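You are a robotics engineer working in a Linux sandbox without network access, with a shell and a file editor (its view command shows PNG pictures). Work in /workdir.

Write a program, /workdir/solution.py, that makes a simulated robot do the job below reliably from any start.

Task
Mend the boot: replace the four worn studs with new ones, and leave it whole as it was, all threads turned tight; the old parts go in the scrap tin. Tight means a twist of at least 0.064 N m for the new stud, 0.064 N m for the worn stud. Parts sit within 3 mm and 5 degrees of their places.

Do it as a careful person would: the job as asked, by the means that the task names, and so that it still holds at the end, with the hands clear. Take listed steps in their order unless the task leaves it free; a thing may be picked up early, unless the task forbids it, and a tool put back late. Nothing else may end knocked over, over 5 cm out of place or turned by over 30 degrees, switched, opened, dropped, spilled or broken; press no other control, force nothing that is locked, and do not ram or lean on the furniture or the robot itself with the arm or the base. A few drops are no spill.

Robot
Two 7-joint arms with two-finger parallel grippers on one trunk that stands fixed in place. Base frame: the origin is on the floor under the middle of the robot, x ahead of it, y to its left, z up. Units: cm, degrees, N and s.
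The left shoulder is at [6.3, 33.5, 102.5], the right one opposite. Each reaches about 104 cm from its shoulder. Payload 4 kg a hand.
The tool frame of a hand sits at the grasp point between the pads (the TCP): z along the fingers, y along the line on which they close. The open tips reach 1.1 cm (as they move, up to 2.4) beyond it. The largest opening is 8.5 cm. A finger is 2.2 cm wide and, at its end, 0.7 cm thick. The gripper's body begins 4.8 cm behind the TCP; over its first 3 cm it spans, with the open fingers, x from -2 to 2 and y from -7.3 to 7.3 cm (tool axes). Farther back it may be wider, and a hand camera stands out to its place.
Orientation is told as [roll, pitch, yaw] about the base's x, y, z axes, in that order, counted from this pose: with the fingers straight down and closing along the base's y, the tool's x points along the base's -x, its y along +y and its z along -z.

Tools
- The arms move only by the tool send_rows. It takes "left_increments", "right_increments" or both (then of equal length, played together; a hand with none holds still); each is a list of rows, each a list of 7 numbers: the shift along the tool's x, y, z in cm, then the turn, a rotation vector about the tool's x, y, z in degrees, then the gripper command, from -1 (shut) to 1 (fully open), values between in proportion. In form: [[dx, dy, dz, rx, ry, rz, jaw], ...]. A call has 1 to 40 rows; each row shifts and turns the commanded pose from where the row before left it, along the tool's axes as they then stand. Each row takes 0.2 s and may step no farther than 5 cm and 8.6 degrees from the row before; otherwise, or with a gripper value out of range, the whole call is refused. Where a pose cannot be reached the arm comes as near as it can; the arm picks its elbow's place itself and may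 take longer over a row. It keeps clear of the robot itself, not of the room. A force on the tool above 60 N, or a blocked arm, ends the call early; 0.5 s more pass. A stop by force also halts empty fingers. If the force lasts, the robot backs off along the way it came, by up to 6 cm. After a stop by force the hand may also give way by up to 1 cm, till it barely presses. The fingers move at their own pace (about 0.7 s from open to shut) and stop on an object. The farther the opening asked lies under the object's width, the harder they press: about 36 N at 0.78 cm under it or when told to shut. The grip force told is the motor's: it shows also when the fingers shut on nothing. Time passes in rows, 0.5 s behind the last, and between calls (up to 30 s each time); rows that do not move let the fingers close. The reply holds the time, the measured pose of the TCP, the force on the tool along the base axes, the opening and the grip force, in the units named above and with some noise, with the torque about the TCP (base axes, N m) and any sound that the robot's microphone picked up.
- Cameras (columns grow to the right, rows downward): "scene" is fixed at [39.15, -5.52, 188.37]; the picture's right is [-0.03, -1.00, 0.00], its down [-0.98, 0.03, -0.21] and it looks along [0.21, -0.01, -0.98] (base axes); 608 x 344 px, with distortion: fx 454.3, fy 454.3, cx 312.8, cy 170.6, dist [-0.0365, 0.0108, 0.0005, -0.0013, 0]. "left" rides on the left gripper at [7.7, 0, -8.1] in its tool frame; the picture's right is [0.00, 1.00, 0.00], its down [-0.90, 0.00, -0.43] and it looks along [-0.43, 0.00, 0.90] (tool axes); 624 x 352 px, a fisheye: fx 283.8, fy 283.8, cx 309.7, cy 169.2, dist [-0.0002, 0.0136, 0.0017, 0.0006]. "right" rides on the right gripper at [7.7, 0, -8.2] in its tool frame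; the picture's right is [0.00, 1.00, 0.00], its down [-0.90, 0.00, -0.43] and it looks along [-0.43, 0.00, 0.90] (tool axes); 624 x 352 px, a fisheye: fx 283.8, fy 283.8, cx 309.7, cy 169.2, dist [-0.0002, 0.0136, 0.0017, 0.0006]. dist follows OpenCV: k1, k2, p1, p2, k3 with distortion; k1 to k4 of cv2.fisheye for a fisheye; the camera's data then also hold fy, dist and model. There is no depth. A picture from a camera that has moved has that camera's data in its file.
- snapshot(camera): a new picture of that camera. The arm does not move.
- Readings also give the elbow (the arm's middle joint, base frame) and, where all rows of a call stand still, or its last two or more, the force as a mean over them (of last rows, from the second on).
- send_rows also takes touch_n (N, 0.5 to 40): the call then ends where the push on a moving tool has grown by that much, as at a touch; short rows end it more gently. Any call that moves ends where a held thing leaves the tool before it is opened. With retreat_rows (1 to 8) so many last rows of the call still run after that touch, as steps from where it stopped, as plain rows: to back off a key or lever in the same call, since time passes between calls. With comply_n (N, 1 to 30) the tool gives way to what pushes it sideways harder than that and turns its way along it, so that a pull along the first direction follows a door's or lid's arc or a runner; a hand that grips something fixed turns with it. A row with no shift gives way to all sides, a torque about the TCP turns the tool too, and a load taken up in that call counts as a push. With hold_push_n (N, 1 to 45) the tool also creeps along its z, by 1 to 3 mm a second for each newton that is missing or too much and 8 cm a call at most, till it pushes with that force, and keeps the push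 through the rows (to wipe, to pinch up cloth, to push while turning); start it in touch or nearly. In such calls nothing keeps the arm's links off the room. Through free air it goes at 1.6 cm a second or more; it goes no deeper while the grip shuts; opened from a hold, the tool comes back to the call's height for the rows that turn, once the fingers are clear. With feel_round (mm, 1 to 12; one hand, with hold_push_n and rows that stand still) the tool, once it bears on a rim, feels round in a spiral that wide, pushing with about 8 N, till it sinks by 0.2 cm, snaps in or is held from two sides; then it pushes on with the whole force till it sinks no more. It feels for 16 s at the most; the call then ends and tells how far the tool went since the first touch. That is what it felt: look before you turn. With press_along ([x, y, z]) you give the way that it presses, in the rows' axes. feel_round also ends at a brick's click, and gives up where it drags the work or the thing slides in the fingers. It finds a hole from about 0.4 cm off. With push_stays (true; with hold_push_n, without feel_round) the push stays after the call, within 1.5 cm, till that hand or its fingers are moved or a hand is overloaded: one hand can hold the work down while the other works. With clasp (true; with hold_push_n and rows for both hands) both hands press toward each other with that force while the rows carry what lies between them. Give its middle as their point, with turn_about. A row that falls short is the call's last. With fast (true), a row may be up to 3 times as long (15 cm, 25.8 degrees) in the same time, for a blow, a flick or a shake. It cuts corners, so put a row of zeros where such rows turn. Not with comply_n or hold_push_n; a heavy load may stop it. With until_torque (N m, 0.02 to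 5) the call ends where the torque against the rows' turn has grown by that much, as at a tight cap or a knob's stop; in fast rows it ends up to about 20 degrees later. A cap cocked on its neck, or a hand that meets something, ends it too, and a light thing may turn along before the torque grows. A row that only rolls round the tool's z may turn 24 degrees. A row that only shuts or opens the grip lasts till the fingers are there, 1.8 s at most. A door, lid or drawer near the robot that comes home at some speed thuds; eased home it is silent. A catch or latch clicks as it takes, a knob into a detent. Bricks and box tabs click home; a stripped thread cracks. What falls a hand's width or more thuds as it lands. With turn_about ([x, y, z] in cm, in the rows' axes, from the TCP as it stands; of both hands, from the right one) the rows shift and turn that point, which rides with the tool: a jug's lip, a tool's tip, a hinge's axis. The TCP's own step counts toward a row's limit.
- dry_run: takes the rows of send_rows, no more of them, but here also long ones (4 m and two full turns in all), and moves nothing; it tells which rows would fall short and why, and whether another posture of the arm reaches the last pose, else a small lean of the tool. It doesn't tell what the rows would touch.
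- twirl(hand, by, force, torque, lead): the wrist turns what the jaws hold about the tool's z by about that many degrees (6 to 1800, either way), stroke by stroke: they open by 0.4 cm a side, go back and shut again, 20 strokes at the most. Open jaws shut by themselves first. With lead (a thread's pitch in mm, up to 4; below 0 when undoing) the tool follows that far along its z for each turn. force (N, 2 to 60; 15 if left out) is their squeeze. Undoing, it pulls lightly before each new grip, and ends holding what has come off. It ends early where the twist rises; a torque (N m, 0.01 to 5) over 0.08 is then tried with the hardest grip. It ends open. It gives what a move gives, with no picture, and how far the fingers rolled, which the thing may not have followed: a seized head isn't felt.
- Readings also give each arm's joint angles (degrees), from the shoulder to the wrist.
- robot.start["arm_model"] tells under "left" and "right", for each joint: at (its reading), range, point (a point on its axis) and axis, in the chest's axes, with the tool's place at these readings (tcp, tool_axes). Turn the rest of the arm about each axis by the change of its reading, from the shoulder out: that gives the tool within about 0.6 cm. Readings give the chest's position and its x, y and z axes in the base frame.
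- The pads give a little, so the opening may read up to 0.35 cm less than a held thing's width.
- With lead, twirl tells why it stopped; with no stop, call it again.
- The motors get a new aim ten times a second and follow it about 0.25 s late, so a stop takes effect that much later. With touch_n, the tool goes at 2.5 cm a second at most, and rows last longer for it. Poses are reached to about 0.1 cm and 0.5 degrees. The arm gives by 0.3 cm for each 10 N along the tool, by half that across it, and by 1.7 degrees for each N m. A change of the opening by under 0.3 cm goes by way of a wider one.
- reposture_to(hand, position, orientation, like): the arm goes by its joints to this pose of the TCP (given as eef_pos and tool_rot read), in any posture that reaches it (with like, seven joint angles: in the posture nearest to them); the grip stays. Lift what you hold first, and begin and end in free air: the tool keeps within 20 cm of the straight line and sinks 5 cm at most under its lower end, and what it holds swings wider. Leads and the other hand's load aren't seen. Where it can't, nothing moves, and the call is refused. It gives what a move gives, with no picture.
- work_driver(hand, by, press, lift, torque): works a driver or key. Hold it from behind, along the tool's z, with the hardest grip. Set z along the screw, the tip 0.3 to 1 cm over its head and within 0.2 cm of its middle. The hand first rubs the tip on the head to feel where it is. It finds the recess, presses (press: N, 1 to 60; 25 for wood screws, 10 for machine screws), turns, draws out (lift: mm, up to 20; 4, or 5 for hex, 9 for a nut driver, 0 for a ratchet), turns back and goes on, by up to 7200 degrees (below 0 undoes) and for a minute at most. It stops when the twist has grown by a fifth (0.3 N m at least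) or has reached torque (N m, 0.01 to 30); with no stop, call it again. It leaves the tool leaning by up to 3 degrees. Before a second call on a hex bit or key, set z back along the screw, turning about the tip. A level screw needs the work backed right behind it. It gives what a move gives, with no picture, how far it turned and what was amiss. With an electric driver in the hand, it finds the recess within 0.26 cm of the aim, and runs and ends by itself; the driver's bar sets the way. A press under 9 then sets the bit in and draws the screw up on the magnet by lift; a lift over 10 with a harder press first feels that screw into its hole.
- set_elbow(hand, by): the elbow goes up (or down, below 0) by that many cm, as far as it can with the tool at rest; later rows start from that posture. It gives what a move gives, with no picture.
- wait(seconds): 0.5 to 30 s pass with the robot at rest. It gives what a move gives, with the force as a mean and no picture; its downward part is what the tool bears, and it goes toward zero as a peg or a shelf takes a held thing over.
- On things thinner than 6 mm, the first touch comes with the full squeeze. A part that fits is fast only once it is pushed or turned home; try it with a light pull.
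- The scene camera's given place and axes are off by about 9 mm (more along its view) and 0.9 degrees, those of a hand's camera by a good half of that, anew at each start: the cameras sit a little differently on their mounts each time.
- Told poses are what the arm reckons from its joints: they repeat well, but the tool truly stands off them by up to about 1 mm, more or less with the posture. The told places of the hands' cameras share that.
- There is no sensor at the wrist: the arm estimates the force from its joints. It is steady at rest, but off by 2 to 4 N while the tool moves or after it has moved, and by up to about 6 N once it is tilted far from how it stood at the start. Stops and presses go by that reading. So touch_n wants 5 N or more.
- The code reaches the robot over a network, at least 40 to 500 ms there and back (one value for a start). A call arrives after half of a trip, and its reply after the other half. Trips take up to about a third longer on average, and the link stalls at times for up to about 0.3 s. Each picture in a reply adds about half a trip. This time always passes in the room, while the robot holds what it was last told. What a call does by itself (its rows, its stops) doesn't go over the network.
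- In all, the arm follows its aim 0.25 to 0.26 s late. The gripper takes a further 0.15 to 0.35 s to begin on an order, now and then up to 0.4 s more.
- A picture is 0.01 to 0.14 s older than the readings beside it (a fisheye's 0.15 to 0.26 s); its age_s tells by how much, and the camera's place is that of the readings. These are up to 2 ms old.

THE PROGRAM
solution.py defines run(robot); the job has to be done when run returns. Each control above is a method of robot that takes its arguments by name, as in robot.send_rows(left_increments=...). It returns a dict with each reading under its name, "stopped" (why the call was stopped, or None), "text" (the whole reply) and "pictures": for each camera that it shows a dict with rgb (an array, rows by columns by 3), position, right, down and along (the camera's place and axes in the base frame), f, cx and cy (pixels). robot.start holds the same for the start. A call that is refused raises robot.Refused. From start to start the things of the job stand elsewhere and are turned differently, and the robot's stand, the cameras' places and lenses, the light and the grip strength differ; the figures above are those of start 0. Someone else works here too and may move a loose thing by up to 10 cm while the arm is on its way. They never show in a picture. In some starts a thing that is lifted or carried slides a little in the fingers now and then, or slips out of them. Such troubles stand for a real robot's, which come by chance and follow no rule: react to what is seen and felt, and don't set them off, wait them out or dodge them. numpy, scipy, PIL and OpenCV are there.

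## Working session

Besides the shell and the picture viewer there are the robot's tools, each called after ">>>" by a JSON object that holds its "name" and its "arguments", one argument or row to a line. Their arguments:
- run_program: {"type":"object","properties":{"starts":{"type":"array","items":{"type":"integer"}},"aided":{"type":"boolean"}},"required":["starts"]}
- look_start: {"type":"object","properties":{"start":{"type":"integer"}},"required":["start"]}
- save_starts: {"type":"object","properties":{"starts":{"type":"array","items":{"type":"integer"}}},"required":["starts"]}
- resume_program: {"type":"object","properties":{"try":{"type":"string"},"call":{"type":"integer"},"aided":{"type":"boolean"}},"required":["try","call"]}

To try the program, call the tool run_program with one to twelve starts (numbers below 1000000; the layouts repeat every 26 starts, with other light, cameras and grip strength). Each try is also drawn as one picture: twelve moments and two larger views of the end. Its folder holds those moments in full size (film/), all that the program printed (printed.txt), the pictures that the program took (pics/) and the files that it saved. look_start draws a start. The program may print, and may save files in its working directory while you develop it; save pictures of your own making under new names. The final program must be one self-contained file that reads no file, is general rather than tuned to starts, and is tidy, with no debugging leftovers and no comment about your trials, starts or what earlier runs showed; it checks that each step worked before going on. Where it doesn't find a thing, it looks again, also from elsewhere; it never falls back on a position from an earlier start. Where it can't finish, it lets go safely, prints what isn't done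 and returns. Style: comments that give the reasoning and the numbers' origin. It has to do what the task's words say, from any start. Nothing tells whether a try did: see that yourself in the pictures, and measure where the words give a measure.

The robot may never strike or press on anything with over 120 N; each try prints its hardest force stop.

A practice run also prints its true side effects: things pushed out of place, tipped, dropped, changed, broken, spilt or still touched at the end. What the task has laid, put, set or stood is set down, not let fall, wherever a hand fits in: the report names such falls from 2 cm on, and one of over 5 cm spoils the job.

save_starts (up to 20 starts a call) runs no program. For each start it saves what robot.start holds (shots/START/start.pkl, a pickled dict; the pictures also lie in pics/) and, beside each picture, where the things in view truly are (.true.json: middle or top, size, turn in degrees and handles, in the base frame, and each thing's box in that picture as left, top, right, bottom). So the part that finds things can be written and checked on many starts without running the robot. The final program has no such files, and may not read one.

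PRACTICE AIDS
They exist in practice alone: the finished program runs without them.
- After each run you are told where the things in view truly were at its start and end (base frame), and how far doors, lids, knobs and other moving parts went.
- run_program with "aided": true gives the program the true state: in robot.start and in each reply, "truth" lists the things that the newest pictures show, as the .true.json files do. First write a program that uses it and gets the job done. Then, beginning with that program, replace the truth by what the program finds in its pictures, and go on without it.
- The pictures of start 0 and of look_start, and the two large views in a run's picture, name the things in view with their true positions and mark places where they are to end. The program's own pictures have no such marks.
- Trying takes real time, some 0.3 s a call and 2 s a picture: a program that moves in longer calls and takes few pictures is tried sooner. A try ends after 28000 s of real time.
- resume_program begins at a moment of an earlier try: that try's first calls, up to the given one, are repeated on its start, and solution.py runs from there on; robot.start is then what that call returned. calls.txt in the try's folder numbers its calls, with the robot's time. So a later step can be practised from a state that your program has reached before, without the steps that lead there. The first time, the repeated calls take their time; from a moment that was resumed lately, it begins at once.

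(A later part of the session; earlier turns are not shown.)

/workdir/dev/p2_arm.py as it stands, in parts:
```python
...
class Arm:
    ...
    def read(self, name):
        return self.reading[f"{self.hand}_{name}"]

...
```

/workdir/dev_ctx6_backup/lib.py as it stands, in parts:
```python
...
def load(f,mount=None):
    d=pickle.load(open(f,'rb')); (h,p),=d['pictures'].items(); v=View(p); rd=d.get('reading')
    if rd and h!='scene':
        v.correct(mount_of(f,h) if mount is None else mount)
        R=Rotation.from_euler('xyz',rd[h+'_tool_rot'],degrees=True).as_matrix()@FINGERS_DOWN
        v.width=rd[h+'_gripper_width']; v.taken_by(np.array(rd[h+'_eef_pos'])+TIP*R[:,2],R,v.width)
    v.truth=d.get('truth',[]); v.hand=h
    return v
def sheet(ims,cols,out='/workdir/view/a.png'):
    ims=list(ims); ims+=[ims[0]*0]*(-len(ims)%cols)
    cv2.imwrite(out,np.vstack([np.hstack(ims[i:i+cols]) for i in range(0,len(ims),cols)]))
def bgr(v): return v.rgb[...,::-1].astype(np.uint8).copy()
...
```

```bash
cd /workdir; for s in 59 20 22 18 24 63 29 30 13 5 21 8; do echo "== $s"; grep '^INJECT' runs/016_start$s/log.txt | cut -c1-200; grep '^TROUBLE' runs/016_start$s/log.txt | cut -d' ' -f2- | sed 's/(.[a-z_<]*., [0-9.]*, [0-9]*)//' | cut -c1-90 | sort | uniq -c | sort -rn | head -6; done
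```

```text
== 59
INJECT None []
INJECT (-11.0911717337077, np.float64(6.0)) [('worn', [-29.0, -2.4], 76.2, 0), ('worn', [-11.2, 6.0], 77.4, 0)]
INJECT (-2.8, -2.7) [('worn', [-29.0, -2.4], 76.2, 0), ('worn', [-11.2, 6.0], 77.4, 0)]
      2 Removing Trouble('injected') 
      1 Fitting Trouble('injected') 
== 20
INJECT None []
INJECT (-6.019706538323334, np.float64(-7.5)) [('worn', [-29.2, 3.9], 76.2, 0)]
INJECT (9.398033328597322, -0.17671411079004695) [('new ', [11.0, -5.9], 75.8, 107)]
      2 Removing Trouble('no worn stud is there') 
      2 Removing Trouble('injected') 
      1 Fitting Trouble('injected') 
== 22
INJECT None []
INJECT (-18.131698401644517, np.float64(-7.5)) [('worn', [-29.6, -4.0], 76.2, 0)]
INJECT (-2.8, -2.7) [('new ', [13.5, 11.2], 75.8, 104), ('worn', [-30.3, -3.3], 76.2, 0)]
      2 Removing Trouble('injected') 
      1 Removing Trouble("the right hand did not get there (stopped in row 5 (right hand): the for
      1 Fitting Trouble('injected') 
== 18
INJECT None []
INJECT (-16.67863952683401, np.float64(6.0)) [('worn', [-27.4, 1.5], 76.3, 90), ('worn', [-16.8, 6.0], 77.4, 0)]
      5 Removing Trouble("the left hand did not get there (stopped in row 5 (left hand): the force
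      2 Removing Trouble('injected') 
      2 Removing Trouble("the left hand did not get there (stopped in row 10 (left hand): the forc
      1 Removing Trouble('no way to the stud is clear') 
      1 Removing Trouble("the left hand did not get there (stopped in row 11 (left hand): the forc
== 24
INJECT None []
INJECT (-21.48897590870652, np.float64(6.0)) [('worn', [-28.7, 6.2], 75.9, 90)]
INJECT (10.732934706601771, -1.7566926095381232) []
      4 Removing Trouble('the left hand did not get there (stopped in row 5 (left hand): the held 
      3 Fitting Trouble('the left hand did not get there (out of reach)') 
      2 Removing Trouble('injected') 
      2 Fitting Trouble('there is no stud between the fingers') 
      2 Fitting Trouble('the socket was not seen empty') 
      2 Fitting Trouble('no loose stud is there') 
== 63
INJECT None []
INJECT (-18.093223757230025, np.float64(-7.5)) [('worn', [-30.3, -0.4], 76.2, 34)]
INJECT (17.024495414891035, -2.7881453483924865) [('new ', [7.9, 2.9], 75.8, 104)]
      2 Removing Trouble('no loose stud is there') 
      2 Removing Trouble('injected') 
      1 Removing Trouble('no worn stud is there') 
      1 Removing Trouble("the left hand did not get there (stopped in row 10 (left hand): the forc
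      1 Fitting Trouble('injected') 
== 29
INJECT None []
INJECT (-10.69084981390424, np.float64(-7.5)) [('worn', [-30.3, -4.6], 76.2, 0)]
INJECT (9.645201131503299, -2.9970896929294093) []
      2 Removing Trouble('injected') 
      1 Removing Trouble("the right hand did not get there (stopped in row 10 (right hand): the fo
      1 Fitting Trouble('injected') 
== 30
INJECT None []
INJECT (-14.969758634299282, np.float64(-7.5)) [('worn', [-30.2, 0.4], 76.2, 0)]
      4 Removing Trouble('there is no stud between the fingers') 
      3 Removing Trouble('the scrap tin was not found') 
      2 Removing Trouble('injected') 
      1 Removing Trouble('the right hand did not get there (out of reach)') 
      1 Removing Trouble("the right hand did not get there (stopped in row 10 (right hand): the fo
== 13
INJECT None []
INJECT (-20.886850912882668, np.float64(-7.5)) [('worn', [-28.9, 3.4], 76.2, 0), ('worn', [-20.8, -7.5], 75.8, 0)]
INJECT (-2.8, -2.7) [('worn', [-28.9, 3.4], 76.2, 0), ('worn', [-30.5, -0.4], 76.2, 34)]
      2 Removing Trouble('injected') 
      1 Fitting Trouble('injected') 
== 5
INJECT None []
INJECT (-5.570297075989867, np.float64(6.0)) [('worn', [-28.3, -4.2], 76.2, 0), ('worn', [-5.8, 5.5], 77.4, 34)]
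INJECT (-2.8, -2.7) [('new ', [9.3, 6.0], 76.2, 55), ('worn', [-28.3, -4.2], 76.2, 0), ('worn', [-5.8, 5.5], 77.4, 34)]
      3 Removing Trouble("the left hand did not get there (stopped in row 5 (left hand): the force
      2 Removing Trouble('no loose stud is there') 
      2 Removing Trouble('injected') 
      2 Fitting Trouble('there is no stud between the fingers') 
      1 Removing Trouble('there is no stud between the fingers') 
      1 Removing Trouble('the left hand did not get there (out of reach)') 
== 21
INJECT None []
INJECT (-11.484871073697214, np.float64(6.0)) [('worn', [-28.4, -6.6], 76.3, 90), ('worn', [-6.7, 5.7], 77.5, 90)]
      5 Removing Trouble('no worn stud is there') 
      2 Removing Trouble('there is no stud between the fingers') 
      2 Removing Trouble('no way to the stud is clear') 
      2 Removing Trouble('injected') 
== 8
INJECT None []
INJECT (-19.292019354060987, np.float64(-7.5)) [('worn', [-29.2, -1.9], 76.2, 0)]
      3 Removing Trouble('the right hand did not get there (out of reach)') 
      2 Removing Trouble('there is no stud between the fingers') 
      2 Removing Trouble('injected') 
      2 Removing Trouble("the right hand did not get there (stopped in row 7 (right hand): the for
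      1 Removing Trouble('no loose stud is there') 
      1 Removing Trouble("the right hand did not get there (stopped in row 6 (right hand): the for
```

```bash
cd /workdir; for d in runs/01[2-6]_*; do n=$(grep -c '^#.*left the tool' $d/log.txt); p=$(grep -c '^pick\|^out' $d/log.txt); [ $n -gt 0 ] && echo "$d slips $n picks $p" && grep '^#.*left the tool' $d/log.txt | cut -c1-75 | head -5; done; echo; for d in runs/01[45]_*; do echo -n "$(basename $d):$(grep -c '^pick\|^out' $d/log.txt) "; done
```

```text
runs/014_start60 slips 1 picks 4
#125 268.8 send_ r 16  [75.52, -25.69, 98.21] [0.2, 5.1, -174.4] F [-0.5, 0
runs/015_start29 slips 2 picks 15
#312 766.6 send_ r 11  [64.13, -54.97, 94.56] [0.2, 0.1, 159.1] F [0.7, 2.4
#572 1452.6 send_ r 4  [64.31, -54.64, 80.58] [-0.2, 0.2, 159.7] F [0.9, 1.
runs/015_start35 slips 1 picks 9
#377 844.2 send_ r 11  [68.82, -34.85, 92.52] [-0.5, -0.2, 178.4] F [-0.5, 
runs/015_start63 slips 1 picks 8
#2893 5924.4 send_ l 1  [69.0, 24.69, 78.68] [16.4, -17.7, -168.6] F [2.1, 
runs/016_start24 slips 4 picks 16
#118 219.5 send_ l 5  [51.25, 39.39, 97.71] [0.0, 0.2, -171.9] F [-2.0, -0.
#158 271.9 send_ l 5  [51.15, 39.62, 97.82] [0.2, 0.6, -171.8] F [-2.2, -1.
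#197 321.0 send_ l 5  [51.15, 39.67, 97.85] [0.3, 0.4, -171.7] F [-1.3, 0.9
#239 374.1 send_ l 5  [51.01, 39.73, 97.15] [0.0, 0.4, -171.5] F [-1.5, 0.8
runs/016_start8 slips 1 picks 10
#322 643.5 send_ r 1  [56.01, 5.27, 78.49] [0.2, 0.0, -42.8] F [-0.6, 0.0, 

014_start12:2 014_start19:2 014_start52:2 014_start55:2 014_start60:4 014_start62:1 014_start65:2 014_start77:3 015_start29:15 015_start30:17 015_start32:10 015_start35:9 015_start40:8 015_start42:8 015_start43:8 015_start54:16 015_start59:0 015_start63:8 015_start75:9 015_start88:15 
```

```bash
cd /workdir; cat dev/lib.py; ls runs/016_start59 | head -20; grep -n 'INJECT\|^survey\|^seen' runs/016_start59/log.txt | cut -c1-60; ls runs/016_start59/v*.pkl | tr '\n' ' ' | sed 's/runs.016_start59.//g'
```

```text
import pickle,glob,sys,os,time
_src=''.join(open(f).read() for f in sorted(glob.glob('/workdir/dev/p[0-9]_*.py')))
exec(compile(_src,'solution_parts','exec'))
def mount_of(f,h):
    try:
        L=[l for l in open(os.path.dirname(f)+'/log.txt') if l.startswith('cal '+h) or l.startswith('cal [')]
        return np.array(eval('['+L[-1].split('[')[1].split(']')[0]+']'))
    except Exception: return np.zeros(6)
def load(f,mount=None):
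    d=pickle.load(open(f,'rb')); (h,p),=d['pictures'].items(); v=View(p); rd=d.get('reading')
    if rd and h!='scene':
        v.correct(mount_of(f,h) if mount is None else mount)
        R=Rotation.from_euler('xyz',rd[h+'_tool_rot'],degrees=True).as_matrix()@FINGERS_DOWN
        v.width=rd[h+'_gripper_width']; v.taken_by(np.array(rd[h+'_eef_pos'])+TIP*R[:,2],R,v.width)
    v.truth=d.get('truth',[]); v.hand=h
    return v
def sheet(ims,cols,out='/workdir/view/a.png'):
    ims=list(ims); ims+=[ims[0]*0]*(-len(ims)%cols)
    cv2.imwrite(out,np.vstack([np.hstack(ims[i:i+cols]) for i in range(0,len(ims),cols)]))
def bgr(v): return v.rgb[...,::-1].astype(np.uint8).copy()
def show(P,res):
    a=np.zeros((P.size,P.size));b=a.copy(); a[P.used]=P.seen; b[P.used]=P.seen-res
    return cv2.resize(np.hstack([a*a,b*b]).clip(0,255).astype(np.uint8),(220,110),interpolation=cv2.INTER_CUBIC)
np.set_printoptions(precision=3,suppress=True,linewidth=160)
def surveys(d):
    """(seats, list of view files) for each survey in a run's log"""
    out=[];cal={};last=0;hand=None;nums=[]
    for l in open(d+'/log.txt'):
        if l.startswith('cal '): cal[l.split()[1]]=np.array(eval(l[l.index('[['):]))
        if l.startswith('#'): last=int(l[1:].split()[0]); hand={'l':'left','r':'right'}[l.split()[3]]
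        if l.startswith('survey'):
            n=int(l.split()[1]); F=[f for f in sorted(glob.glob(d+'/v*.pkl')) if int(f[-8:-4])<=last+1][-n:]
            out.append((cal[hand],F))
    return out
calls.txt
film
film.png
log.txt
pics
printed.txt
solution.py
start.pkl
v0003.pkl
v0005.pkl
v0007.pkl
v0009.pkl
v0011.pkl
v0013.pkl
v0015.pkl
v0017.pkl
v0019.pkl
v0021.pkl
v0023.pkl
v0025.pkl
19:survey 8 2.6/-0.02@-9,-10 2.4/-0.01@16,13 2.2/-0.02@3,11 
67:INJECT None []
80:survey 8 2.5/-0.01@16,13 2.5/-0.02@-9,-10 2.4/-0.01@3,11 
89:seen [36.727, 46.547, 91.712] 0.0 0.0 [0.42, 0.12] [('wor
91:seen [36.729, 46.653, 91.712] 0.0 0.0 [0.26, 0.07] [('wor
154:INJECT (-11.0911717337077, np.float64(6.0)) [('worn', [-
167:survey 8 2.6/-0.01@16,13 2.6/-0.02@-9,-10 2.5/-0.02@3,11
175:seen [40.082, 80.733, 76.012] 0.0 0.0 [0.07] [] 2 []
177:seen [39.846, 80.47, 76.012] 0.0 0.0 [0.09] [] 2 []
203:survey 8 2.5/-0.01@16,13 2.4/-0.02@-9,-10 2.4/-0.02@3,11
211:seen [60.898, 44.367, 76.012] 0.0 0.0 [0.17] [('new ', [
224:INJECT (-2.8, -2.7) [('worn', [-29.0, -2.4], 76.2, 0), (
236:survey 8 2.5/-0.02@-9,-10 2.4/-0.02@3,11 2.1/-0.02@-19,-
244:seen [36.938, 46.846, 91.712] 0.0 0.0 [0.44, 0.41] [('ne
246:seen [36.973, 46.816, 91.712] 0.0 0.0 [0.41, 0.36] [('ne
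v0003.pkl v0005.pkl v0007.pkl v0009.pkl v0011.pkl v0013.pkl v0015.pkl v0017.pkl v0019.pkl v0021.pkl v0023.pkl v0025.pkl v0027.pkl v0029.pkl v0031.pkl v0033.pkl v0036.pkl v0076.pkl v0078.pkl v0081.pkl v0084.pkl v0087.pkl v0089.pkl v0091.pkl v0093.pkl v0095.pkl v0097.pkl v0099.pkl v0101.pkl v0105.pkl v0108.pkl v0112.pkl v0114.pkl v0122.pkl v0125.pkl v0128.pkl v0132.pkl v0171.pkl v0173.pkl v0177.pkl v0180.pkl v0183.pkl v0185.pkl v0187.pkl v0189.pkl v0191.pkl v0193.pkl v0195.pkl v0197.pkl v0201.pkl v0204.pkl v0207.pkl v0209.pkl v0218.pkl v0221.pkl v0224.pkl v0228.pkl v0230.pkl v0232.pkl v0234.pkl v0236.pkl v0238.pkl v0240.pkl v0242.pkl v0246.pkl v0249.pkl v0252.pkl v0264.pkl v0268.pkl v0270.pkl v0272.pkl v0274.pkl v0276.pkl v0278.pkl v0280.pkl v0282.pkl v0286.pkl v0289.pkl v0292.pkl v0294.pkl v0303.pkl 
```

```bash
cd /workdir; cat > /tmp/a.py <<'E'
exec(open('/workdir/dev/lib.py').read())
d='runs/016_start59/'
ims=[bgr(load(d+'v%04d.pkl'%n)) for n in (185,187,189,191,204,209)]
sheet(ims,2)
E
python3 /tmp/a.py; for s in 29:312 29:572 35:377; do n=${s#*:}; grep "^#\($((n-3))\|$((n-2))\|$((n-1))\|$n\) " runs/015_start${s%:*}/log.txt | cut -c1-110; echo; done; grep '^#12[2-5] ' runs/014_start60/log.txt | cut -c1-110;  grep '^#3\(19\|2[0-2]\) ' runs/016_start8/log.txt | cut -c1-130
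```

```text
#309 760.8 send_ r 7 {'touch_n': 12} [64.16, -54.98, 78.27] [0.3, 0.1, 159.5] F [1.2, 3.0, 0.8] Tz 0.06 w 2.72
#310 762.4 send_ r 1  [64.16, -54.99, 78.27] [0.3, 0.1, 159.0] F [1.0, 2.4, 0.2] Tz 0.08 w 1.76 19.9 [-29, 58,
#311 764.0 send_ r 4  [64.13, -54.99, 83.96] [0.2, -0.3, 159.0] F [1.5, 2.0, 0.1] Tz 0.13 w 1.76 19.9 [-30, 55
#312 766.6 send_ r 11  [64.13, -54.97, 94.56] [0.2, 0.1, 159.1] F [0.7, 2.4, -1.0] Tz 0.14 w 1.16 0.1 [-29, 49

#569 1448.4 send_ r 7 {'touch_n': 12} [64.34, -54.63, 78.33] [0.2, 0.2, 159.6] F [-0.2, 1.8, 1.2] Tz 0.13 w 2.
#570 1449.8 send_ r 3  [64.33, -54.65, 78.25] [0.2, 0.2, 159.6] F [0.2, 1.9, 1.3] Tz 0.11 w 2.72 0.0 [-13, 57,
#571 1451.2 send_ r 1  [64.46, -54.57, 78.75] [-0.3, 0.1, 159.8] F [-1.4, 2.6, 4.7] Tz 0.15 w 1.72 19.5 [-13, 
#572 1452.6 send_ r 4  [64.31, -54.64, 80.58] [-0.2, 0.2, 159.7] F [0.9, 1.3, -0.9] Tz 0.14 w 1.12 0.0 [-13, 5

#374 839.6 send_ r 7 {'touch_n': 12} [68.88, -34.82, 78.21] [0.2, 0.0, 178.4] F [-0.6, -0.6, 0.1] Tz -0.07 w 2
#375 840.8 send_ r 1  [68.86, -34.83, 78.21] [-0.2, 0.2, 178.4] F [-0.6, 0.0, 0.5] Tz -0.18 w 1.67 17.9 [-4, 5
#376 842.2 send_ r 4  [68.85, -34.83, 83.99] [-0.3, 0.2, 178.4] F [1.4, -1.2, -1.1] Tz -0.09 w 1.67 18.3 [-4, 
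#377 844.2 send_ r 11  [68.82, -34.85, 92.52] [-0.5, -0.2, 178.4] F [-0.5, -1.3, -0.4] Tz -0.17 w 1.19 0.1 [-4

#122 261.2 send_ r 4  [77.95, -25.61, 78.17] [0.1, 3.3, -174.1] F [1.0, 0.7, -0.7] Tz 0.16 w 2.72 0.0 [2, 72, 
#123 262.5 send_ r 3  [77.95, -25.64, 78.09] [0.1, 2.7, -174.1] F [0.4, -0.5, 0.2] Tz 0.03 w 2.72 0.1 [2, 73, 
#124 263.9 send_ r 1  [77.95, -25.64, 78.08] [0.0, 2.7, -174.1] F [-0.1, -0.5, 0.2] Tz 0.06 w 1.72 22.0 [2, 73
#125 268.8 send_ r 16  [75.52, -25.69, 98.21] [0.2, 5.1, -174.4] F [-0.5, 0.2, -0.4] Tz 0.14 w 1.12 0.1 [3, 60
#319 638.9 send_ r 3  [55.84, 5.09, 78.4] [-0.1, -0.1, -43.0] F [-2.8, -1.7, 15.9] Tz 0.01 w 2.81 2.8 [18, 67, -49, 61, 48, 70, 73
#320 640.7 send_ r 3  [55.84, 5.09, 78.41] [0.2, 0.0, -42.7] F [-3.5, -2.4, 21.0] Tz 0.02 w 2.81 3.8 [18, 66, -49, 61, 48, 70, 74]
#321 642.0 send_ r 3  [55.84, 5.11, 78.4] [-0.1, -0.2, -42.7] F [-3.5, -2.8, 25.5] Tz -0.02 w 2.83 4.4 [18, 67, -49, 61, 48, 70, 7
#322 643.5 send_ r 1  [56.01, 5.27, 78.49] [0.2, 0.0, -42.8] F [-0.6, 0.0, 0.1] Tz -0.05 w 1.11 0.4 [18, 67, -49, 60, 47, 70, 74] 
```

View /workdir/view/a.png

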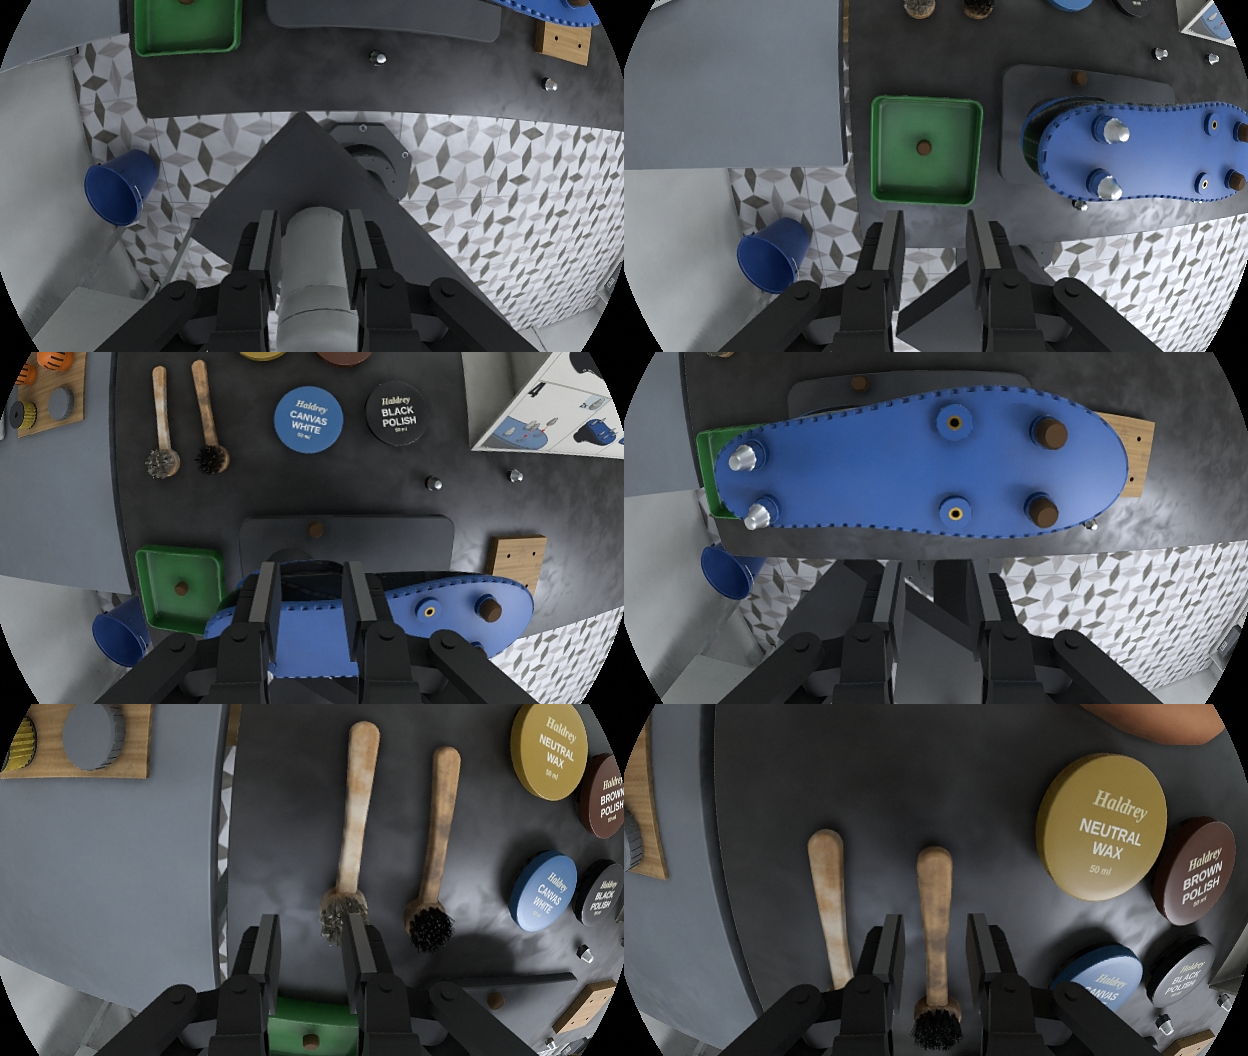

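```bash
cd /workdir; for d in runs/015_*; do echo "$(basename $d)"; grep '^held' $d/log.txt | cut -c1-130; done | head -70
```

```text
015_start29
held [-0.39, 0.023] 0.087 [-0.233, 0.022, 6.825] 0.063 true [-0.22, 0.04, 0.01, 2] 1.76
held [-0.089, 0.202] 0.161 [0.039, 0.191, 5.772] 0.14 true [0.03, 0.06, 0.12, 4] 1.68
held [-0.298, -0.06] 0.182 [-0.153, -0.058, 6.157] 0.163 true [-0.14, 0.01, 0.07, 4] 1.72
held [-0.354, 0.024] 0.24 [-0.263, 0.023, 3.867] 0.23 true [-0.25, 0.01, 0.11, 2] 1.72
015_start30
held [-0.265, -0.061] 0.205 [-0.094, -0.063, 7.623] 0.178 true [-0.18, -0.06, 0.0, 3] 1.76
held [-0.265, -0.131] 0.204 [-0.102, -0.133, 8.098] 0.172 true [-0.19, -0.04, -0.05, 5] 1.73
held [-0.272, -0.121] 0.306 [-0.376, -0.118, -4.361] 0.289 true [-0.28, 0.03, 0.11, 21] 1.76
held [-0.367, -0.07] 0.201 [-0.204, -0.063, 8.509] 0.174 true [-0.21, 0.02, -0.09, 3] 1.76
015_start32
held [0.157, 0.043] 0.115 [0.368, 0.037, 10.908] 0.074 true [-0.03, -0.06, 0.04, 2] 1.72
held [0.121, -0.025] 0.126 [0.311, -0.028, 9.83] 0.085 true [-0.03, -0.05, 0.06, 2] 1.72
held [0.15, -0.051] 0.113 [0.365, -0.057, 10.689] 0.066 true [0.0, -0.02, 0.04, 1] 1.76
held [0.106, 0.058] 0.13 [0.353, 0.056, 12.26] 0.087 true [0.01, 0.04, 0.03, 3] 1.72
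015_start35
held [0.167, 0.045] 0.242 [0.367, 0.058, 9.577] 0.211 true [0.02, 0.12, 0.0, 1] 1.73
held [0.117, 0.026] 0.176 [0.317, 0.045, 10.403] 0.147 true [0.01, 0.01, -0.0, 2] 1.67
held [0.224, -0.052] 0.149 [0.378, -0.048, 7.999] 0.122 true [-0.0, 0.06, 0.07, 1] 1.73
held [0.19, -0.028] 0.281 [0.424, -0.012, 11.838] 0.252 true [-0.02, 0.08, 0.05, 2] 1.77
015_start40
held [-0.14, -0.125] 0.138 [0.055, -0.116, 9.629] 0.091 true [-0.05, -0.05, -0.08, 0] 1.72
held [-0.077, -0.134] 0.251 [0.151, -0.136, 11.209] 0.212 true [-0.08, -0.09, 0.09, 1] 1.76
held [-0.113, -0.138] 0.133 [0.055, -0.136, 8.205] 0.098 true [-0.09, -0.08, 0.03, 1] 1.72
held [-0.254, -0.197] 0.199 [-0.103, -0.197, 7.929] 0.165 true [-0.18, -0.06, -0.06, 3] 1.72
015_start42
held [-0.194, -0.043] 0.133 [0.033, -0.063, 11.004] 0.087 true [-0.11, -0.04, 0.06, 5] 1.72
held [-0.095, 0.013] 0.147 [0.134, 0.027, 11.152] 0.102 true [0.0, -0.02, -0.05, 2] 1.72
held [-0.266, 0.132] 0.168 [-0.105, 0.125, 7.351] 0.141 true [-0.07, 0.08, -0.11, 1] 1.76
held [-0.104, 0.131] 0.173 [0.1, 0.129, 9.819] 0.138 true [0.03, 0.0, -0.03, 1] 1.76
015_start43
held [-0.242, -0.055] 0.107 [-0.116, -0.059, 6.675] 0.079 true [-0.07, -0.01, -0.13, 1] 1.72
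held [-0.219, -0.046] 0.186 [-0.064, -0.048, 7.407] 0.161 true [-0.14, 0.01, 0.02, 5] 1.72
held [-0.124, -0.019] 0.109 [0.066, -0.022, 8.671] 0.076 true [-0.02, -0.03, -0.08, 0] 1.72
held [-0.312, -0.155] 0.187 [-0.164, -0.158, 7.465] 0.164 true [-0.13, -0.06, -0.11, 5] 1.72
015_start54
held [0.193, -0.145] 0.128 [0.39, -0.142, 9.973] 0.085 true [0.02, -0.05, 0.1, 2] 1.76
held [0.087, -0.057] 0.25 [0.19, -0.056, 5.922] 0.232 true [-0.06, 0.11, 0.14, 2] 1.72
held [0.224, -0.097] 0.327 [0.498, -0.077, 13.493] 0.283 true [-0.05, -0.02, 0.22, 0] 1.76
held [0.365, 0.106] 0.432 [0.365, 0.106, 0.0] 0.432 true [-0.09, 0.01, 0.74, 96] 1.68
held [0.186, -0.154] 0.286 [0.42, -0.143, 10.589] 0.242 true [0.02, -0.01, 0.13, 4] 1.76
015_start59
015_start63
held [-0.305, -0.019] 0.206 [-0.175, -0.037, 5.714] 0.189 true [-0.17, -0.02, -0.09, 2] 1.71
held [-0.228, 0.094] 0.252 [-0.173, 0.094, 2.756] 0.24 true [-0.08, 0.02, 0.01, 2] 1.76
held [-0.237, 0.098] 0.199 [-0.044, 0.087, 8.934] 0.181 true [-0.16, 0.04, 0.05, 1] 1.76
015_start75
held [-0.024, 0.112] 0.111 [0.136, 0.103, 7.675] 0.089 true [-0.08, -0.01, 0.12, 1] 1.73
held [-0.081, -0.091] 0.102 [0.04, -0.094, 6.046] 0.079 true [-0.02, -0.01, -0.01, 3] 1.73
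held [-0.137, -0.007] 0.177 [-0.039, -0.02, 5.236] 0.168 true [-0.12, -0.01, -0.04, 2] 1.73
held [-0.081, 0.032] 0.202 [0.013, 0.03, 4.829] 0.185 true [-0.14, -0.06, 0.0, 4] 1.73
015_start88
held [0.154, 0.154] 0.402 [0.204, 0.151, 2.518] 0.397 true [0.23, 0.05, 0.4, 105] 1.76
held [-0.093, 0.071] 0.156 [0.079, 0.044, 8.515] 0.139 true [-0.08, -0.04, -0.09, 2] 1.76
held [-0.012, -0.24] 0.345 [0.178, -0.241, 10.319] 0.314 true [-0.13, -0.06, -0.03, 8] 1.72
held [0.074, -0.216] 0.093 [0.244, -0.214, 8.861] 0.053 true [-0.05, -0.09, -0.07, 2] 1.76
held [0.077, -0.181] 0.21 [0.23, -0.173, 7.831] 0.181 true [-0.02, -0.04, 0.01, 2] 1.76
```

```bash
cd /workdir; for s in 5 30 8; do echo "== $s"; grep -v '^#' runs/016_start$s/log.txt | grep '^TROUBLE\|^pick\|^INJECT\|^END\|^tin' | sed "s/Trouble(.the \(left\|right\) hand did not get there//; s/stopped in row//" | cut -c1-150 | tail -n +4 | head -30; done; echo == 24;  grep -v '^#' runs/016_start24/log.txt | tail -n +49 | grep -v '^survey\|^seat' | cut -c1-170 | head -30
```

```text
== 5
tin [-28.296, -1.77] 0.0 0.0
INJECT (-5.570297075989867, np.float64(6.0)) [('worn', [-28.3, -4.2], 76.2, 0), ('worn', [-5.8, 5.5], 77.4, 34)]
TROUBLE Removing Trouble('injected') ('drop<scrap<remove<persist', 457.4, 196)
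pick left [-29.821, 15.674] 0.0 0 0.8 0.0 True 0.28
TROUBLE Removing  ( 5 (left hand): the force on the tool changed by as much as was asked; the commanded pose now  ('follow<creep_down<pick<fetch<fetch
TROUBLE Removing Trouble('no loose stud is there') ('inspect<fetch<fetch<remove<persist', 575.8, 261)
pick left [-24.735, 23.311] -6.0 0 0.8 0.0 True 1.033
TROUBLE Removing Trouble('there is no stud between the fingers') ('check_held<close<pick<fetch<fetch', 647.9, 301)
TROUBLE Removing  (out of reach)') ('follow<rise<back_off<recover<persist', 655.5, 303)
pick left [-21.548, 16.297] 0.0 0 0.8 0.0 True 0.366
TROUBLE Removing  ( 5 (left hand): the force on the tool changed by as much as was asked; the commanded pose now  ('follow<creep_down<pick<fetch<fetch
TROUBLE Removing Trouble('no loose stud is there') ('inspect<fetch<fetch<remove<persist', 767.1, 369)
pick left [-21.285, 16.179] 0.0 0 0.8 0.0 True 0.691
TROUBLE Removing  ( 5 (left hand): the force on the tool changed by as much as was asked; the commanded pose now  ('follow<creep_down<pick<fetch<fetch
pick left [-21.462, 16.195] 0.0 0 0.8 0.0 True 0.453
tin [-28.377, -1.707] 39.15 0.0
pick left [9.123, 12.592] -6.0 0 0.45 0.0 False 1.323
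pick left [9.061, -11.791] 0.0 0 0.3 0.0 True 0.876
INJECT (-2.8, -2.7) [('new ', [9.3, 6.0], 76.2, 55), ('worn', [-28.3, -4.2], 76.2, 0), ('worn', [-5.8, 5.5], 77.4, 34)]
TROUBLE Fitting Trouble('injected') ('drop<fetch<insert<fit<persist', 1074.3, 524)
pick left [9.703, 5.119] -84.0 -8 0.45 -36.0 False 0.469
TROUBLE Fitting Trouble('there is no stud between the fingers') ('check_held<pick<fetch<fetch<insert', 1171.6, 562)
pick right [8.201, 0.109] -63.0 0 0.205 -105.0 False -0.178
TROUBLE Fitting Trouble('there is no stud between the fingers') ('check_held<close<pick<fetch<fetch', 1334.0, 601)
pick right [12.216, 2.129] -75.0 0 0.45 -105.0 False 0.282
pick right [41.937, -2.812] -69.0 0 0.299 -36.0 False 2.0
pick right [42.052, -3.023] -18.0 0 0.45 0.0 False 2.0
pick right [42.276, -2.904] 0.0 0 0.3 0.0 True 2.0
END ['loose', 'empty', 'worn', 'worn'] 2 1642.9
== 30
tin [-30.2, 0.255] 0.0 12.0
INJECT (-14.969758634299282, np.float64(-7.5)) [('worn', [-30.2, 0.4], 76.2, 0)]
TROUBLE Removing Trouble('injected') ('drop<scrap<remove<persist', 419.9, 188)
pick right [-29.871, 17.761] -39.0 0 0.37 0.0 True 0.509
tin [-30.203, 0.255] 38.16 12.0
TROUBLE Removing  ( 10 (right hand): the force on the tool changed by as much as was asked; the commanded pose n ('follow<creep_down<scrap<scrap<remov
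pick right [37.577, -6.058] 0.0 0 0.8 0.0 True 1.097
TROUBLE Removing Trouble('the scrap tin was not found') ('look_at_tin<scrap<scrap<remove<persist', 627.4, 306)
pick right [40.91, -6.689] 0.0 0 0.8 0.0 True 0.979
TROUBLE Removing Trouble('the scrap tin was not found') ('look_at_tin<scrap<scrap<remove<persist', 751.1, 377)
pick right [35.275, -4.481] 0.0 0 0.8 0.0 True 1.001
TROUBLE Removing Trouble('the scrap tin was not found') ('look_at_tin<scrap<scrap<remove<persist', 871.5, 446)
pick right [32.574, -2.554] 0.0 0 0.8 0.0 True 1.174
tin [-30.203, 0.346] 39.487 18.0
TROUBLE Removing  (out of reach)') ('follow<creep_down<scrap<scrap<remove', 966.4, 497)
pick right [-20.668, -12.51] 0.0 0 0.8 0.0 True 1.178
TROUBLE Removing Trouble('there is no stud between the fingers') ('check_held<close<pick<fetch<fetch', 1045.9, 542)
pick right [-17.331, -11.776] 0.0 0 0.8 0.0 True 0.908
TROUBLE Removing Trouble('there is no stud between the fingers') ('check_held<close<pick<fetch<fetch', 1099.4, 574)
pick right [-17.353, -11.665] 0.0 0 0.8 0.0 True 1.135
TROUBLE Removing Trouble('there is no stud between the fingers') ('check_held<close<pick<fetch<fetch', 1153.1, 606)
pick right [-19.858, -13.419] 0.0 0 0.8 0.0 True 1.101
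TROUBLE Removing Trouble('there is no stud between the fingers') ('check_held<close<pick<fetch<fetch', 1209.6, 641)
END ['empty', 'empty', 'worn', 'worn'] 1 1219.7
== 8
tin [-29.438, 0.315] 0.202 12.0
INJECT (-19.292019354060987, np.float64(-7.5)) [('worn', [-29.2, -1.9], 76.2, 0)]
TROUBLE Removing Trouble('injected') ('drop<scrap<remove<persist', 411.7, 190)
pick left [-24.716, 23.288] -27.0 0 0.539 0.0 False 0.45
pick right [-15.17, -12.037] 0.0 0 0.8 0.0 True 1.0
TROUBLE Removing  ( 6 (right hand): the force on the tool changed by as much as was asked; the commanded pose no ('follow<go<settle<pick<fetch', 529.1
pick right [-15.976, -11.252] 0.0 0 0.8 0.0 True 1.038
TROUBLE Removing  ( 7 (right hand): the force on the tool changed by as much as was asked; the commanded pose no ('follow<go<settle<pick<fetch', 584.0
pick right [-15.982, -11.223] 0.0 0 0.8 0.0 True 1.009
TROUBLE Removing Trouble('there is no stud between the fingers') ('check_held<close<pick<fetch<fetch', 643.5, 322)
pick right [-15.829, -11.381] 0.0 0 0.8 0.0 True 1.187
TROUBLE Removing  ( 7 (right hand): the force on the tool changed by as much as was asked; the commanded pose no ('follow<go<settle<pick<fetch', 696.5
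pick right [-15.806, -11.394] 0.0 0 0.8 0.0 True 1.204
TROUBLE Removing Trouble('there is no stud between the fingers') ('check_held<close<pick<fetch<fetch', 756.2, 392)
TROUBLE Removing  (out of reach)') ('follow<rise<back_off<recover<persist', 762.1, 394)
TROUBLE Removing Trouble('no loose stud is there') ('inspect<fetch<fetch<remove<persist', 805.0, 422)
pick right [-7.927, 24.642] -36.0 0 0.412 0.0 True 1.417
TROUBLE Removing  (out of reach)') ('follow<go<settle<pick<fetch', 865.0, 460)
TROUBLE Removing  (out of reach)') ('follow<rise<back_off<recover<persist', 871.5, 462)
END ['empty', 'empty', 'worn', 'worn'] 1 881.6
== 24
rested [9.0, -12.0]
seen [52.876, 24.573, 76.015] 0.0 0.0 [0.16] [('new ', [52.7, 24.6, 76.3], 159.0, 0)] 2 [(0, 0.16), (105, 0.33), (36, 0.36)]
pick left [9.176, -11.999] 0.0 0 0.3 0.0 True 1.109
INJECT (10.732934706601771, -1.7566926095381232) []
TROUBLE Fitting Trouble('injected') ('drop<fetch<insert<fit<persist', 757.1, 454)
seen [65.841, 45.173, 76.015] 0.0 0.0 [0.1] [] 1 [(0, 0.1), (36, 0.26), (36, 0.26), (105, 0.22)]
pick left [3.479, 11.665] 0.0 0 0.3 0.0 True 0.616
TROUBLE Fitting Trouble('there is no stud between the fingers') ('check_held<close<pick<fetch<fetch', 798.4, 484)
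seen [59.245, 51.704, 75.924] 105.0 79.343 [0.08] [('new ', [59.3, 52.2, 75.8], 20.0, 104)] 1 [(105, 0.08), (36, 0.21), (105, 0.08), (0, 0.29)]
seen [59.279, 51.712, 75.924] 105.0 78.815 [0.08] [('new ', [59.3, 52.2, 75.8], 20.0, 104)] 1 [(105, 0.08), (105, 0.08), (36, 0.24), (0, 0.27)]
pick left [-5.784, 11.532] -72.0 0 0.345 -36.0 False 0.951
rested [21.0, -12.0]
seen [60.888, 16.325, 75.962] 36.0 186.872 [0.08] [('new ', [60.7, 16.4, 76.2], 90.0, 35)] 2 [(36, 0.08), (36, 0.08), (36, 0.08), (0, 0.23), (105, 0.29)]
seen [60.905, 16.34, 75.962] 36.0 186.042 [0.12] [('new ', [60.7, 16.4, 76.2], 90.0, 35)] 2 [(36, 0.12), (36, 0.12), (0, 0.26), (105, 0.33)]
pick left [20.676, -11.998] -18.0 0 0.45 0.0 False 2.0
rested [21.0, -12.0]
seen [61.209, 16.109, 76.015] 0.0 0.0 [0.16] [('new ', [61.1, 16.2, 76.3], -5.0, 0)] 2 [(0, 0.16), (36, 0.31), (36, 0.3), (105, 0.4)]
pick left [21.054, -11.943] 0.0 0 0.3 0.0 True 2.0
TROUBLE Fitting Trouble('the socket was not seen empty') ('insert<fit<persist', 984.6, 585)
take_up [0.541, -0.165, 0.759] 105.0 0.62 [('worn', [51.4, 39.4, 91.2], -26.0, 0)]
seen [73.876, 39.61, 75.962] 36.0 70.794 [0.47] [] 2 [(36, 0.47), (105, 0.52), (36, 0.48), (0, 0.57)]
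seen [73.931, 39.63, 75.962] 36.0 63.572 [0.51] [] 2 [(36, 0.51), (36, 0.51), (105, 0.56), (0, 0.59)]
TROUBLE Fitting Trouble('no loose stud is there') ('inspect<fetch<fetch<insert<fit', 1079.6, 637)
TROUBLE Fitting Trouble('the left hand did not get there (out of reach)') ('follow<go<come_down<look_aslant<inspect', 1112.5, 654)
seen [53.018, 24.787, 76.015] 0.0 0.0 [0.18] [('new ', [52.8, 24.8, 76.3], -77.0, 0)] 2 [(0, 0.18), (36, 0.33), (36, 0.36), (105, 0.4)]
pick left [9.122, -11.748] 0.0 0 0.3 0.0 True 0.862
TROUBLE Fitting Trouble('the socket was not seen empty') ('insert<fit<persist', 1164.2, 693)
take_up [0.555, -0.17, 0.759] 105.0 0.596 [('worn', [51.4, 39.4, 91.2], -26.0, 0)]
TROUBLE Fitting Trouble('the left hand did not get there (out of reach)') ('follow<go<come_down<look_aslant<inspect', 1238.7, 733)
seen [74.062, 39.898, 75.962] 36.0 66.911 [0.48] [] 2 [(36, 0.48), (105, 0.53), (36, 0.48), (0, 0.58)]
```

```bash
cd /workdir; grep '^#65[1-6] ' runs/016_start24/log.txt | cut -c1-260; echo;  grep '^#30[0-4] ' runs/016_start5/log.txt | cut -c1-260; echo;  grep '^#39[2-5] ' runs/016_start8/log.txt | cut -c1-260; echo; grep -h 'set_e' runs/016_*/log.txt | cut -c1-200 | head -8; grep -c 'set_e' runs/016_*/log.txt | tr '\n' ' '
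```

```text
#652 1108.5 send_ l 8  [77.25, 27.77, 98.96] [0.8, 12.7, -135.7] F [-4.3, 2.0, 3.2] Tz -0.08 w 2.72 0.2 [175, -65, 107, 26, 75, 98, -63] ['left hand out of reach, approached as far as the arm can: row 5 (row 5: joint 1 at its end']
#653 1109.6 send_ l 7  [74.61, 23.85, 99.01] [1.1, 9.4, -135.3] F [-1.8, 2.3, 3.9] Tz -0.12 w 2.72 0.0 [175, -65, 99, 31, 77, 101, -70] ['left hand out of reach, approached as far as the arm can: row 2 (row 2: joint 1 at its end']
#654 1112.5 send_ l 7  [76.31, 22.99, 98.66] [1.6, 9.9, -153.9] F [-2.4, 2.9, 2.7] Tz -0.09 w 2.72 0.2 [175, -66, 99, 29, 76, 98, -50] ['left hand out of reach, approached as far as the arm can: row 3 (row 3: joint 1 at its end']
#655 1113.4 send_ l 2  [76.31, 22.97, 98.68] [1.6, 9.9, -153.9] F [-1.9, 2.0, 2.1] Tz -0.06 w 2.72 0.0 [175, -66, 99, 30, 76, 98, -50] 
#656 1114.3 set_e l  {'by': 30} [76.31, 22.97, 98.67] [1.6, 9.9, -153.9] F [-1.7, 1.9, 2.4] Tz -0.08 w 2.72 0.1 [175, -66, 99, 30, 76, 98, -50] ['left hand out of reach, approached as far as the arm can: row 1']

#300 646.2 send_ l 3  [80.43, 28.36, 78.16] [0.6, 6.7, -143.4] F [-2.5, -4.4, 15.8] Tz -0.08 w 2.85 3.3 [10, 75, 28, 24, -24, 77, -35] 
#301 647.9 send_ l 1  [80.43, 28.41, 78.56] [0.5, 6.2, -143.4] F [-4.3, -2.1, 21.7] Tz -0.19 w 1.24 10.6 [9, 75, 28, 22, -24, 79, -36] 
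#302 649.8 send_ l 2  [80.52, 28.43, 78.46] [0.4, 5.9, -143.5] F [-0.9, -1.5, -0.4] Tz 0.02 w 2.76 0.0 [9, 76, 28, 20, -24, 80, -36] 
#303 655.5 send_ l 24  [65.96, 28.78, 96.57] [-1.2, -0.7, -143.1] F [1.6, 0.8, 0.6] Tz -0.15 w 2.76 0.1 [16, 46, 29, 54, -20, 84, -29] 
#304 656.8 send_ l 2  [65.95, 28.75, 96.52] [-1.3, -0.9, -143.1] F [0.9, -0.4, -0.5] Tz -0.05 w 2.76 0.0 [16, 46, 29, 54, -20, 85, -29] 

#392 756.2 send_ r 1  [55.73, 4.97, 78.49] [0.3, 0.0, -42.6] F [-5.9, -2.4, 26.0] Tz -0.1 w 1.27 5.1 [14, 71, -61, 61, 59, 75, 69] 
#393 758.4 send_ r 2  [55.74, 4.96, 78.5] [0.3, 0.0, -42.6] F [0.1, -0.5, -0.1] Tz -0.12 w 2.75 0.0 [15, 71, -61, 61, 59, 75, 69] 
#394 762.1 send_ r 15  [55.54, 4.68, 96.2] [-0.2, -0.1, -42.6] F [0.0, 0.3, -1.9] Tz -0.01 w 2.75 0.1 [18, 59, -65, 47, 52, 94, 76] ['heard: thud, thud']
#395 763.2 send_ r 2  [55.55, 4.66, 96.16] [-0.2, -0.1, -42.6] F [0.0, 0.1, -1.9] Tz -0.1 w 2.75 0.0 [18, 59, -65, 47, 52, 94, 76] 

#99 229.9 set_e l  {'by': 30} [54.07, 28.08, 98.16] [0.1, 9.8, 174.4] F [0.2, -0.3, 1.2] Tz -0.03 w 2.72 0.1 [27, 21, 30, 95, -14, 56, 12] ['left hand out of reach, approached as far as the arm can: r
#197 440.4 set_e l  {'by': 30} [54.3, 28.19, 98.19] [0.0, 9.9, 174.4] F [1.2, 0.0, -0.1] Tz -0.01 w 2.76 0.1 [29, 22, 33, 95, -15, 56, 14] ['left hand out of reach, approached as far as the arm can: r
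#92 182.3 set_e l  {'by': 30} [26.36, 57.64, 97.88] [0.3, 9.9, -129.1] F [0.3, -0.8, -0.4] Tz 0.06 w 2.73 0.1 [56, 5, 115, 123, -9, 50, 13] ['left hand out of reach, approached as far as the arm can: 
#188 373.9 set_e l  {'by': 30} [26.44, 57.74, 98.03] [0.0, 10.3, -129.7] F [0.9, -1.2, 0.2] Tz 0.07 w 2.73 0.0 [32, -10, 75, 123, 15, 50, -15] ['left hand out of reach, approached as far as the arm ca
#246 476.2 set_e l  {'by': 30} [26.46, 57.95, 97.77] [-0.2, 9.9, -129.3] F [0.9, -1.0, -0.5] Tz 0.08 w 2.73 0.0 [19, -3, 68, 122, 5, 49, -4] ['left hand out of reach, approached as far as the arm can:
#300 575.4 set_e l  {'by': 30} [26.5, 58.0, 97.9] [0.0, 10.0, -129.5] F [1.4, -0.1, 0.3] Tz 0.06 w 2.76 0.0 [37, -11, 79, 122, 16, 50, -17] ['left hand out of reach, approached as far as the arm can: 
#357 676.9 set_e l  {'by': 30} [26.48, 57.71, 98.01] [0.0, 9.8, -129.4] F [1.2, -1.5, 0.0] Tz -0.03 w 2.76 0.0 [35, -11, 77, 122, 15, 51, -16] ['left hand out of reach, approached as far as the arm ca
#390 726.3 set_e l  {'by': 30} [26.67, 57.94, 98.0] [-0.1, 9.7, -130.0] F [0.0, -1.0, 0.0] Tz 0.01 w 2.76 0.0 [26, -5, 74, 122, 6, 49, -5] ['left hand out of reach, approached as far as the arm can: r
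runs/016_start13/log.txt:2 runs/016_start18/log.txt:10 runs/016_start20/log.txt:0 runs/016_start21/log.txt:3 runs/016_start22/log.txt:2 runs/016_start24/log.txt:13 runs/016_start29/log.txt:0 runs/016_start30/log.txt:1 runs/016_start5/log.txt:3 runs/016_start59/log.txt:4 runs/016_start63/log.txt:1 runs/016_start8/log.txt:3 
```

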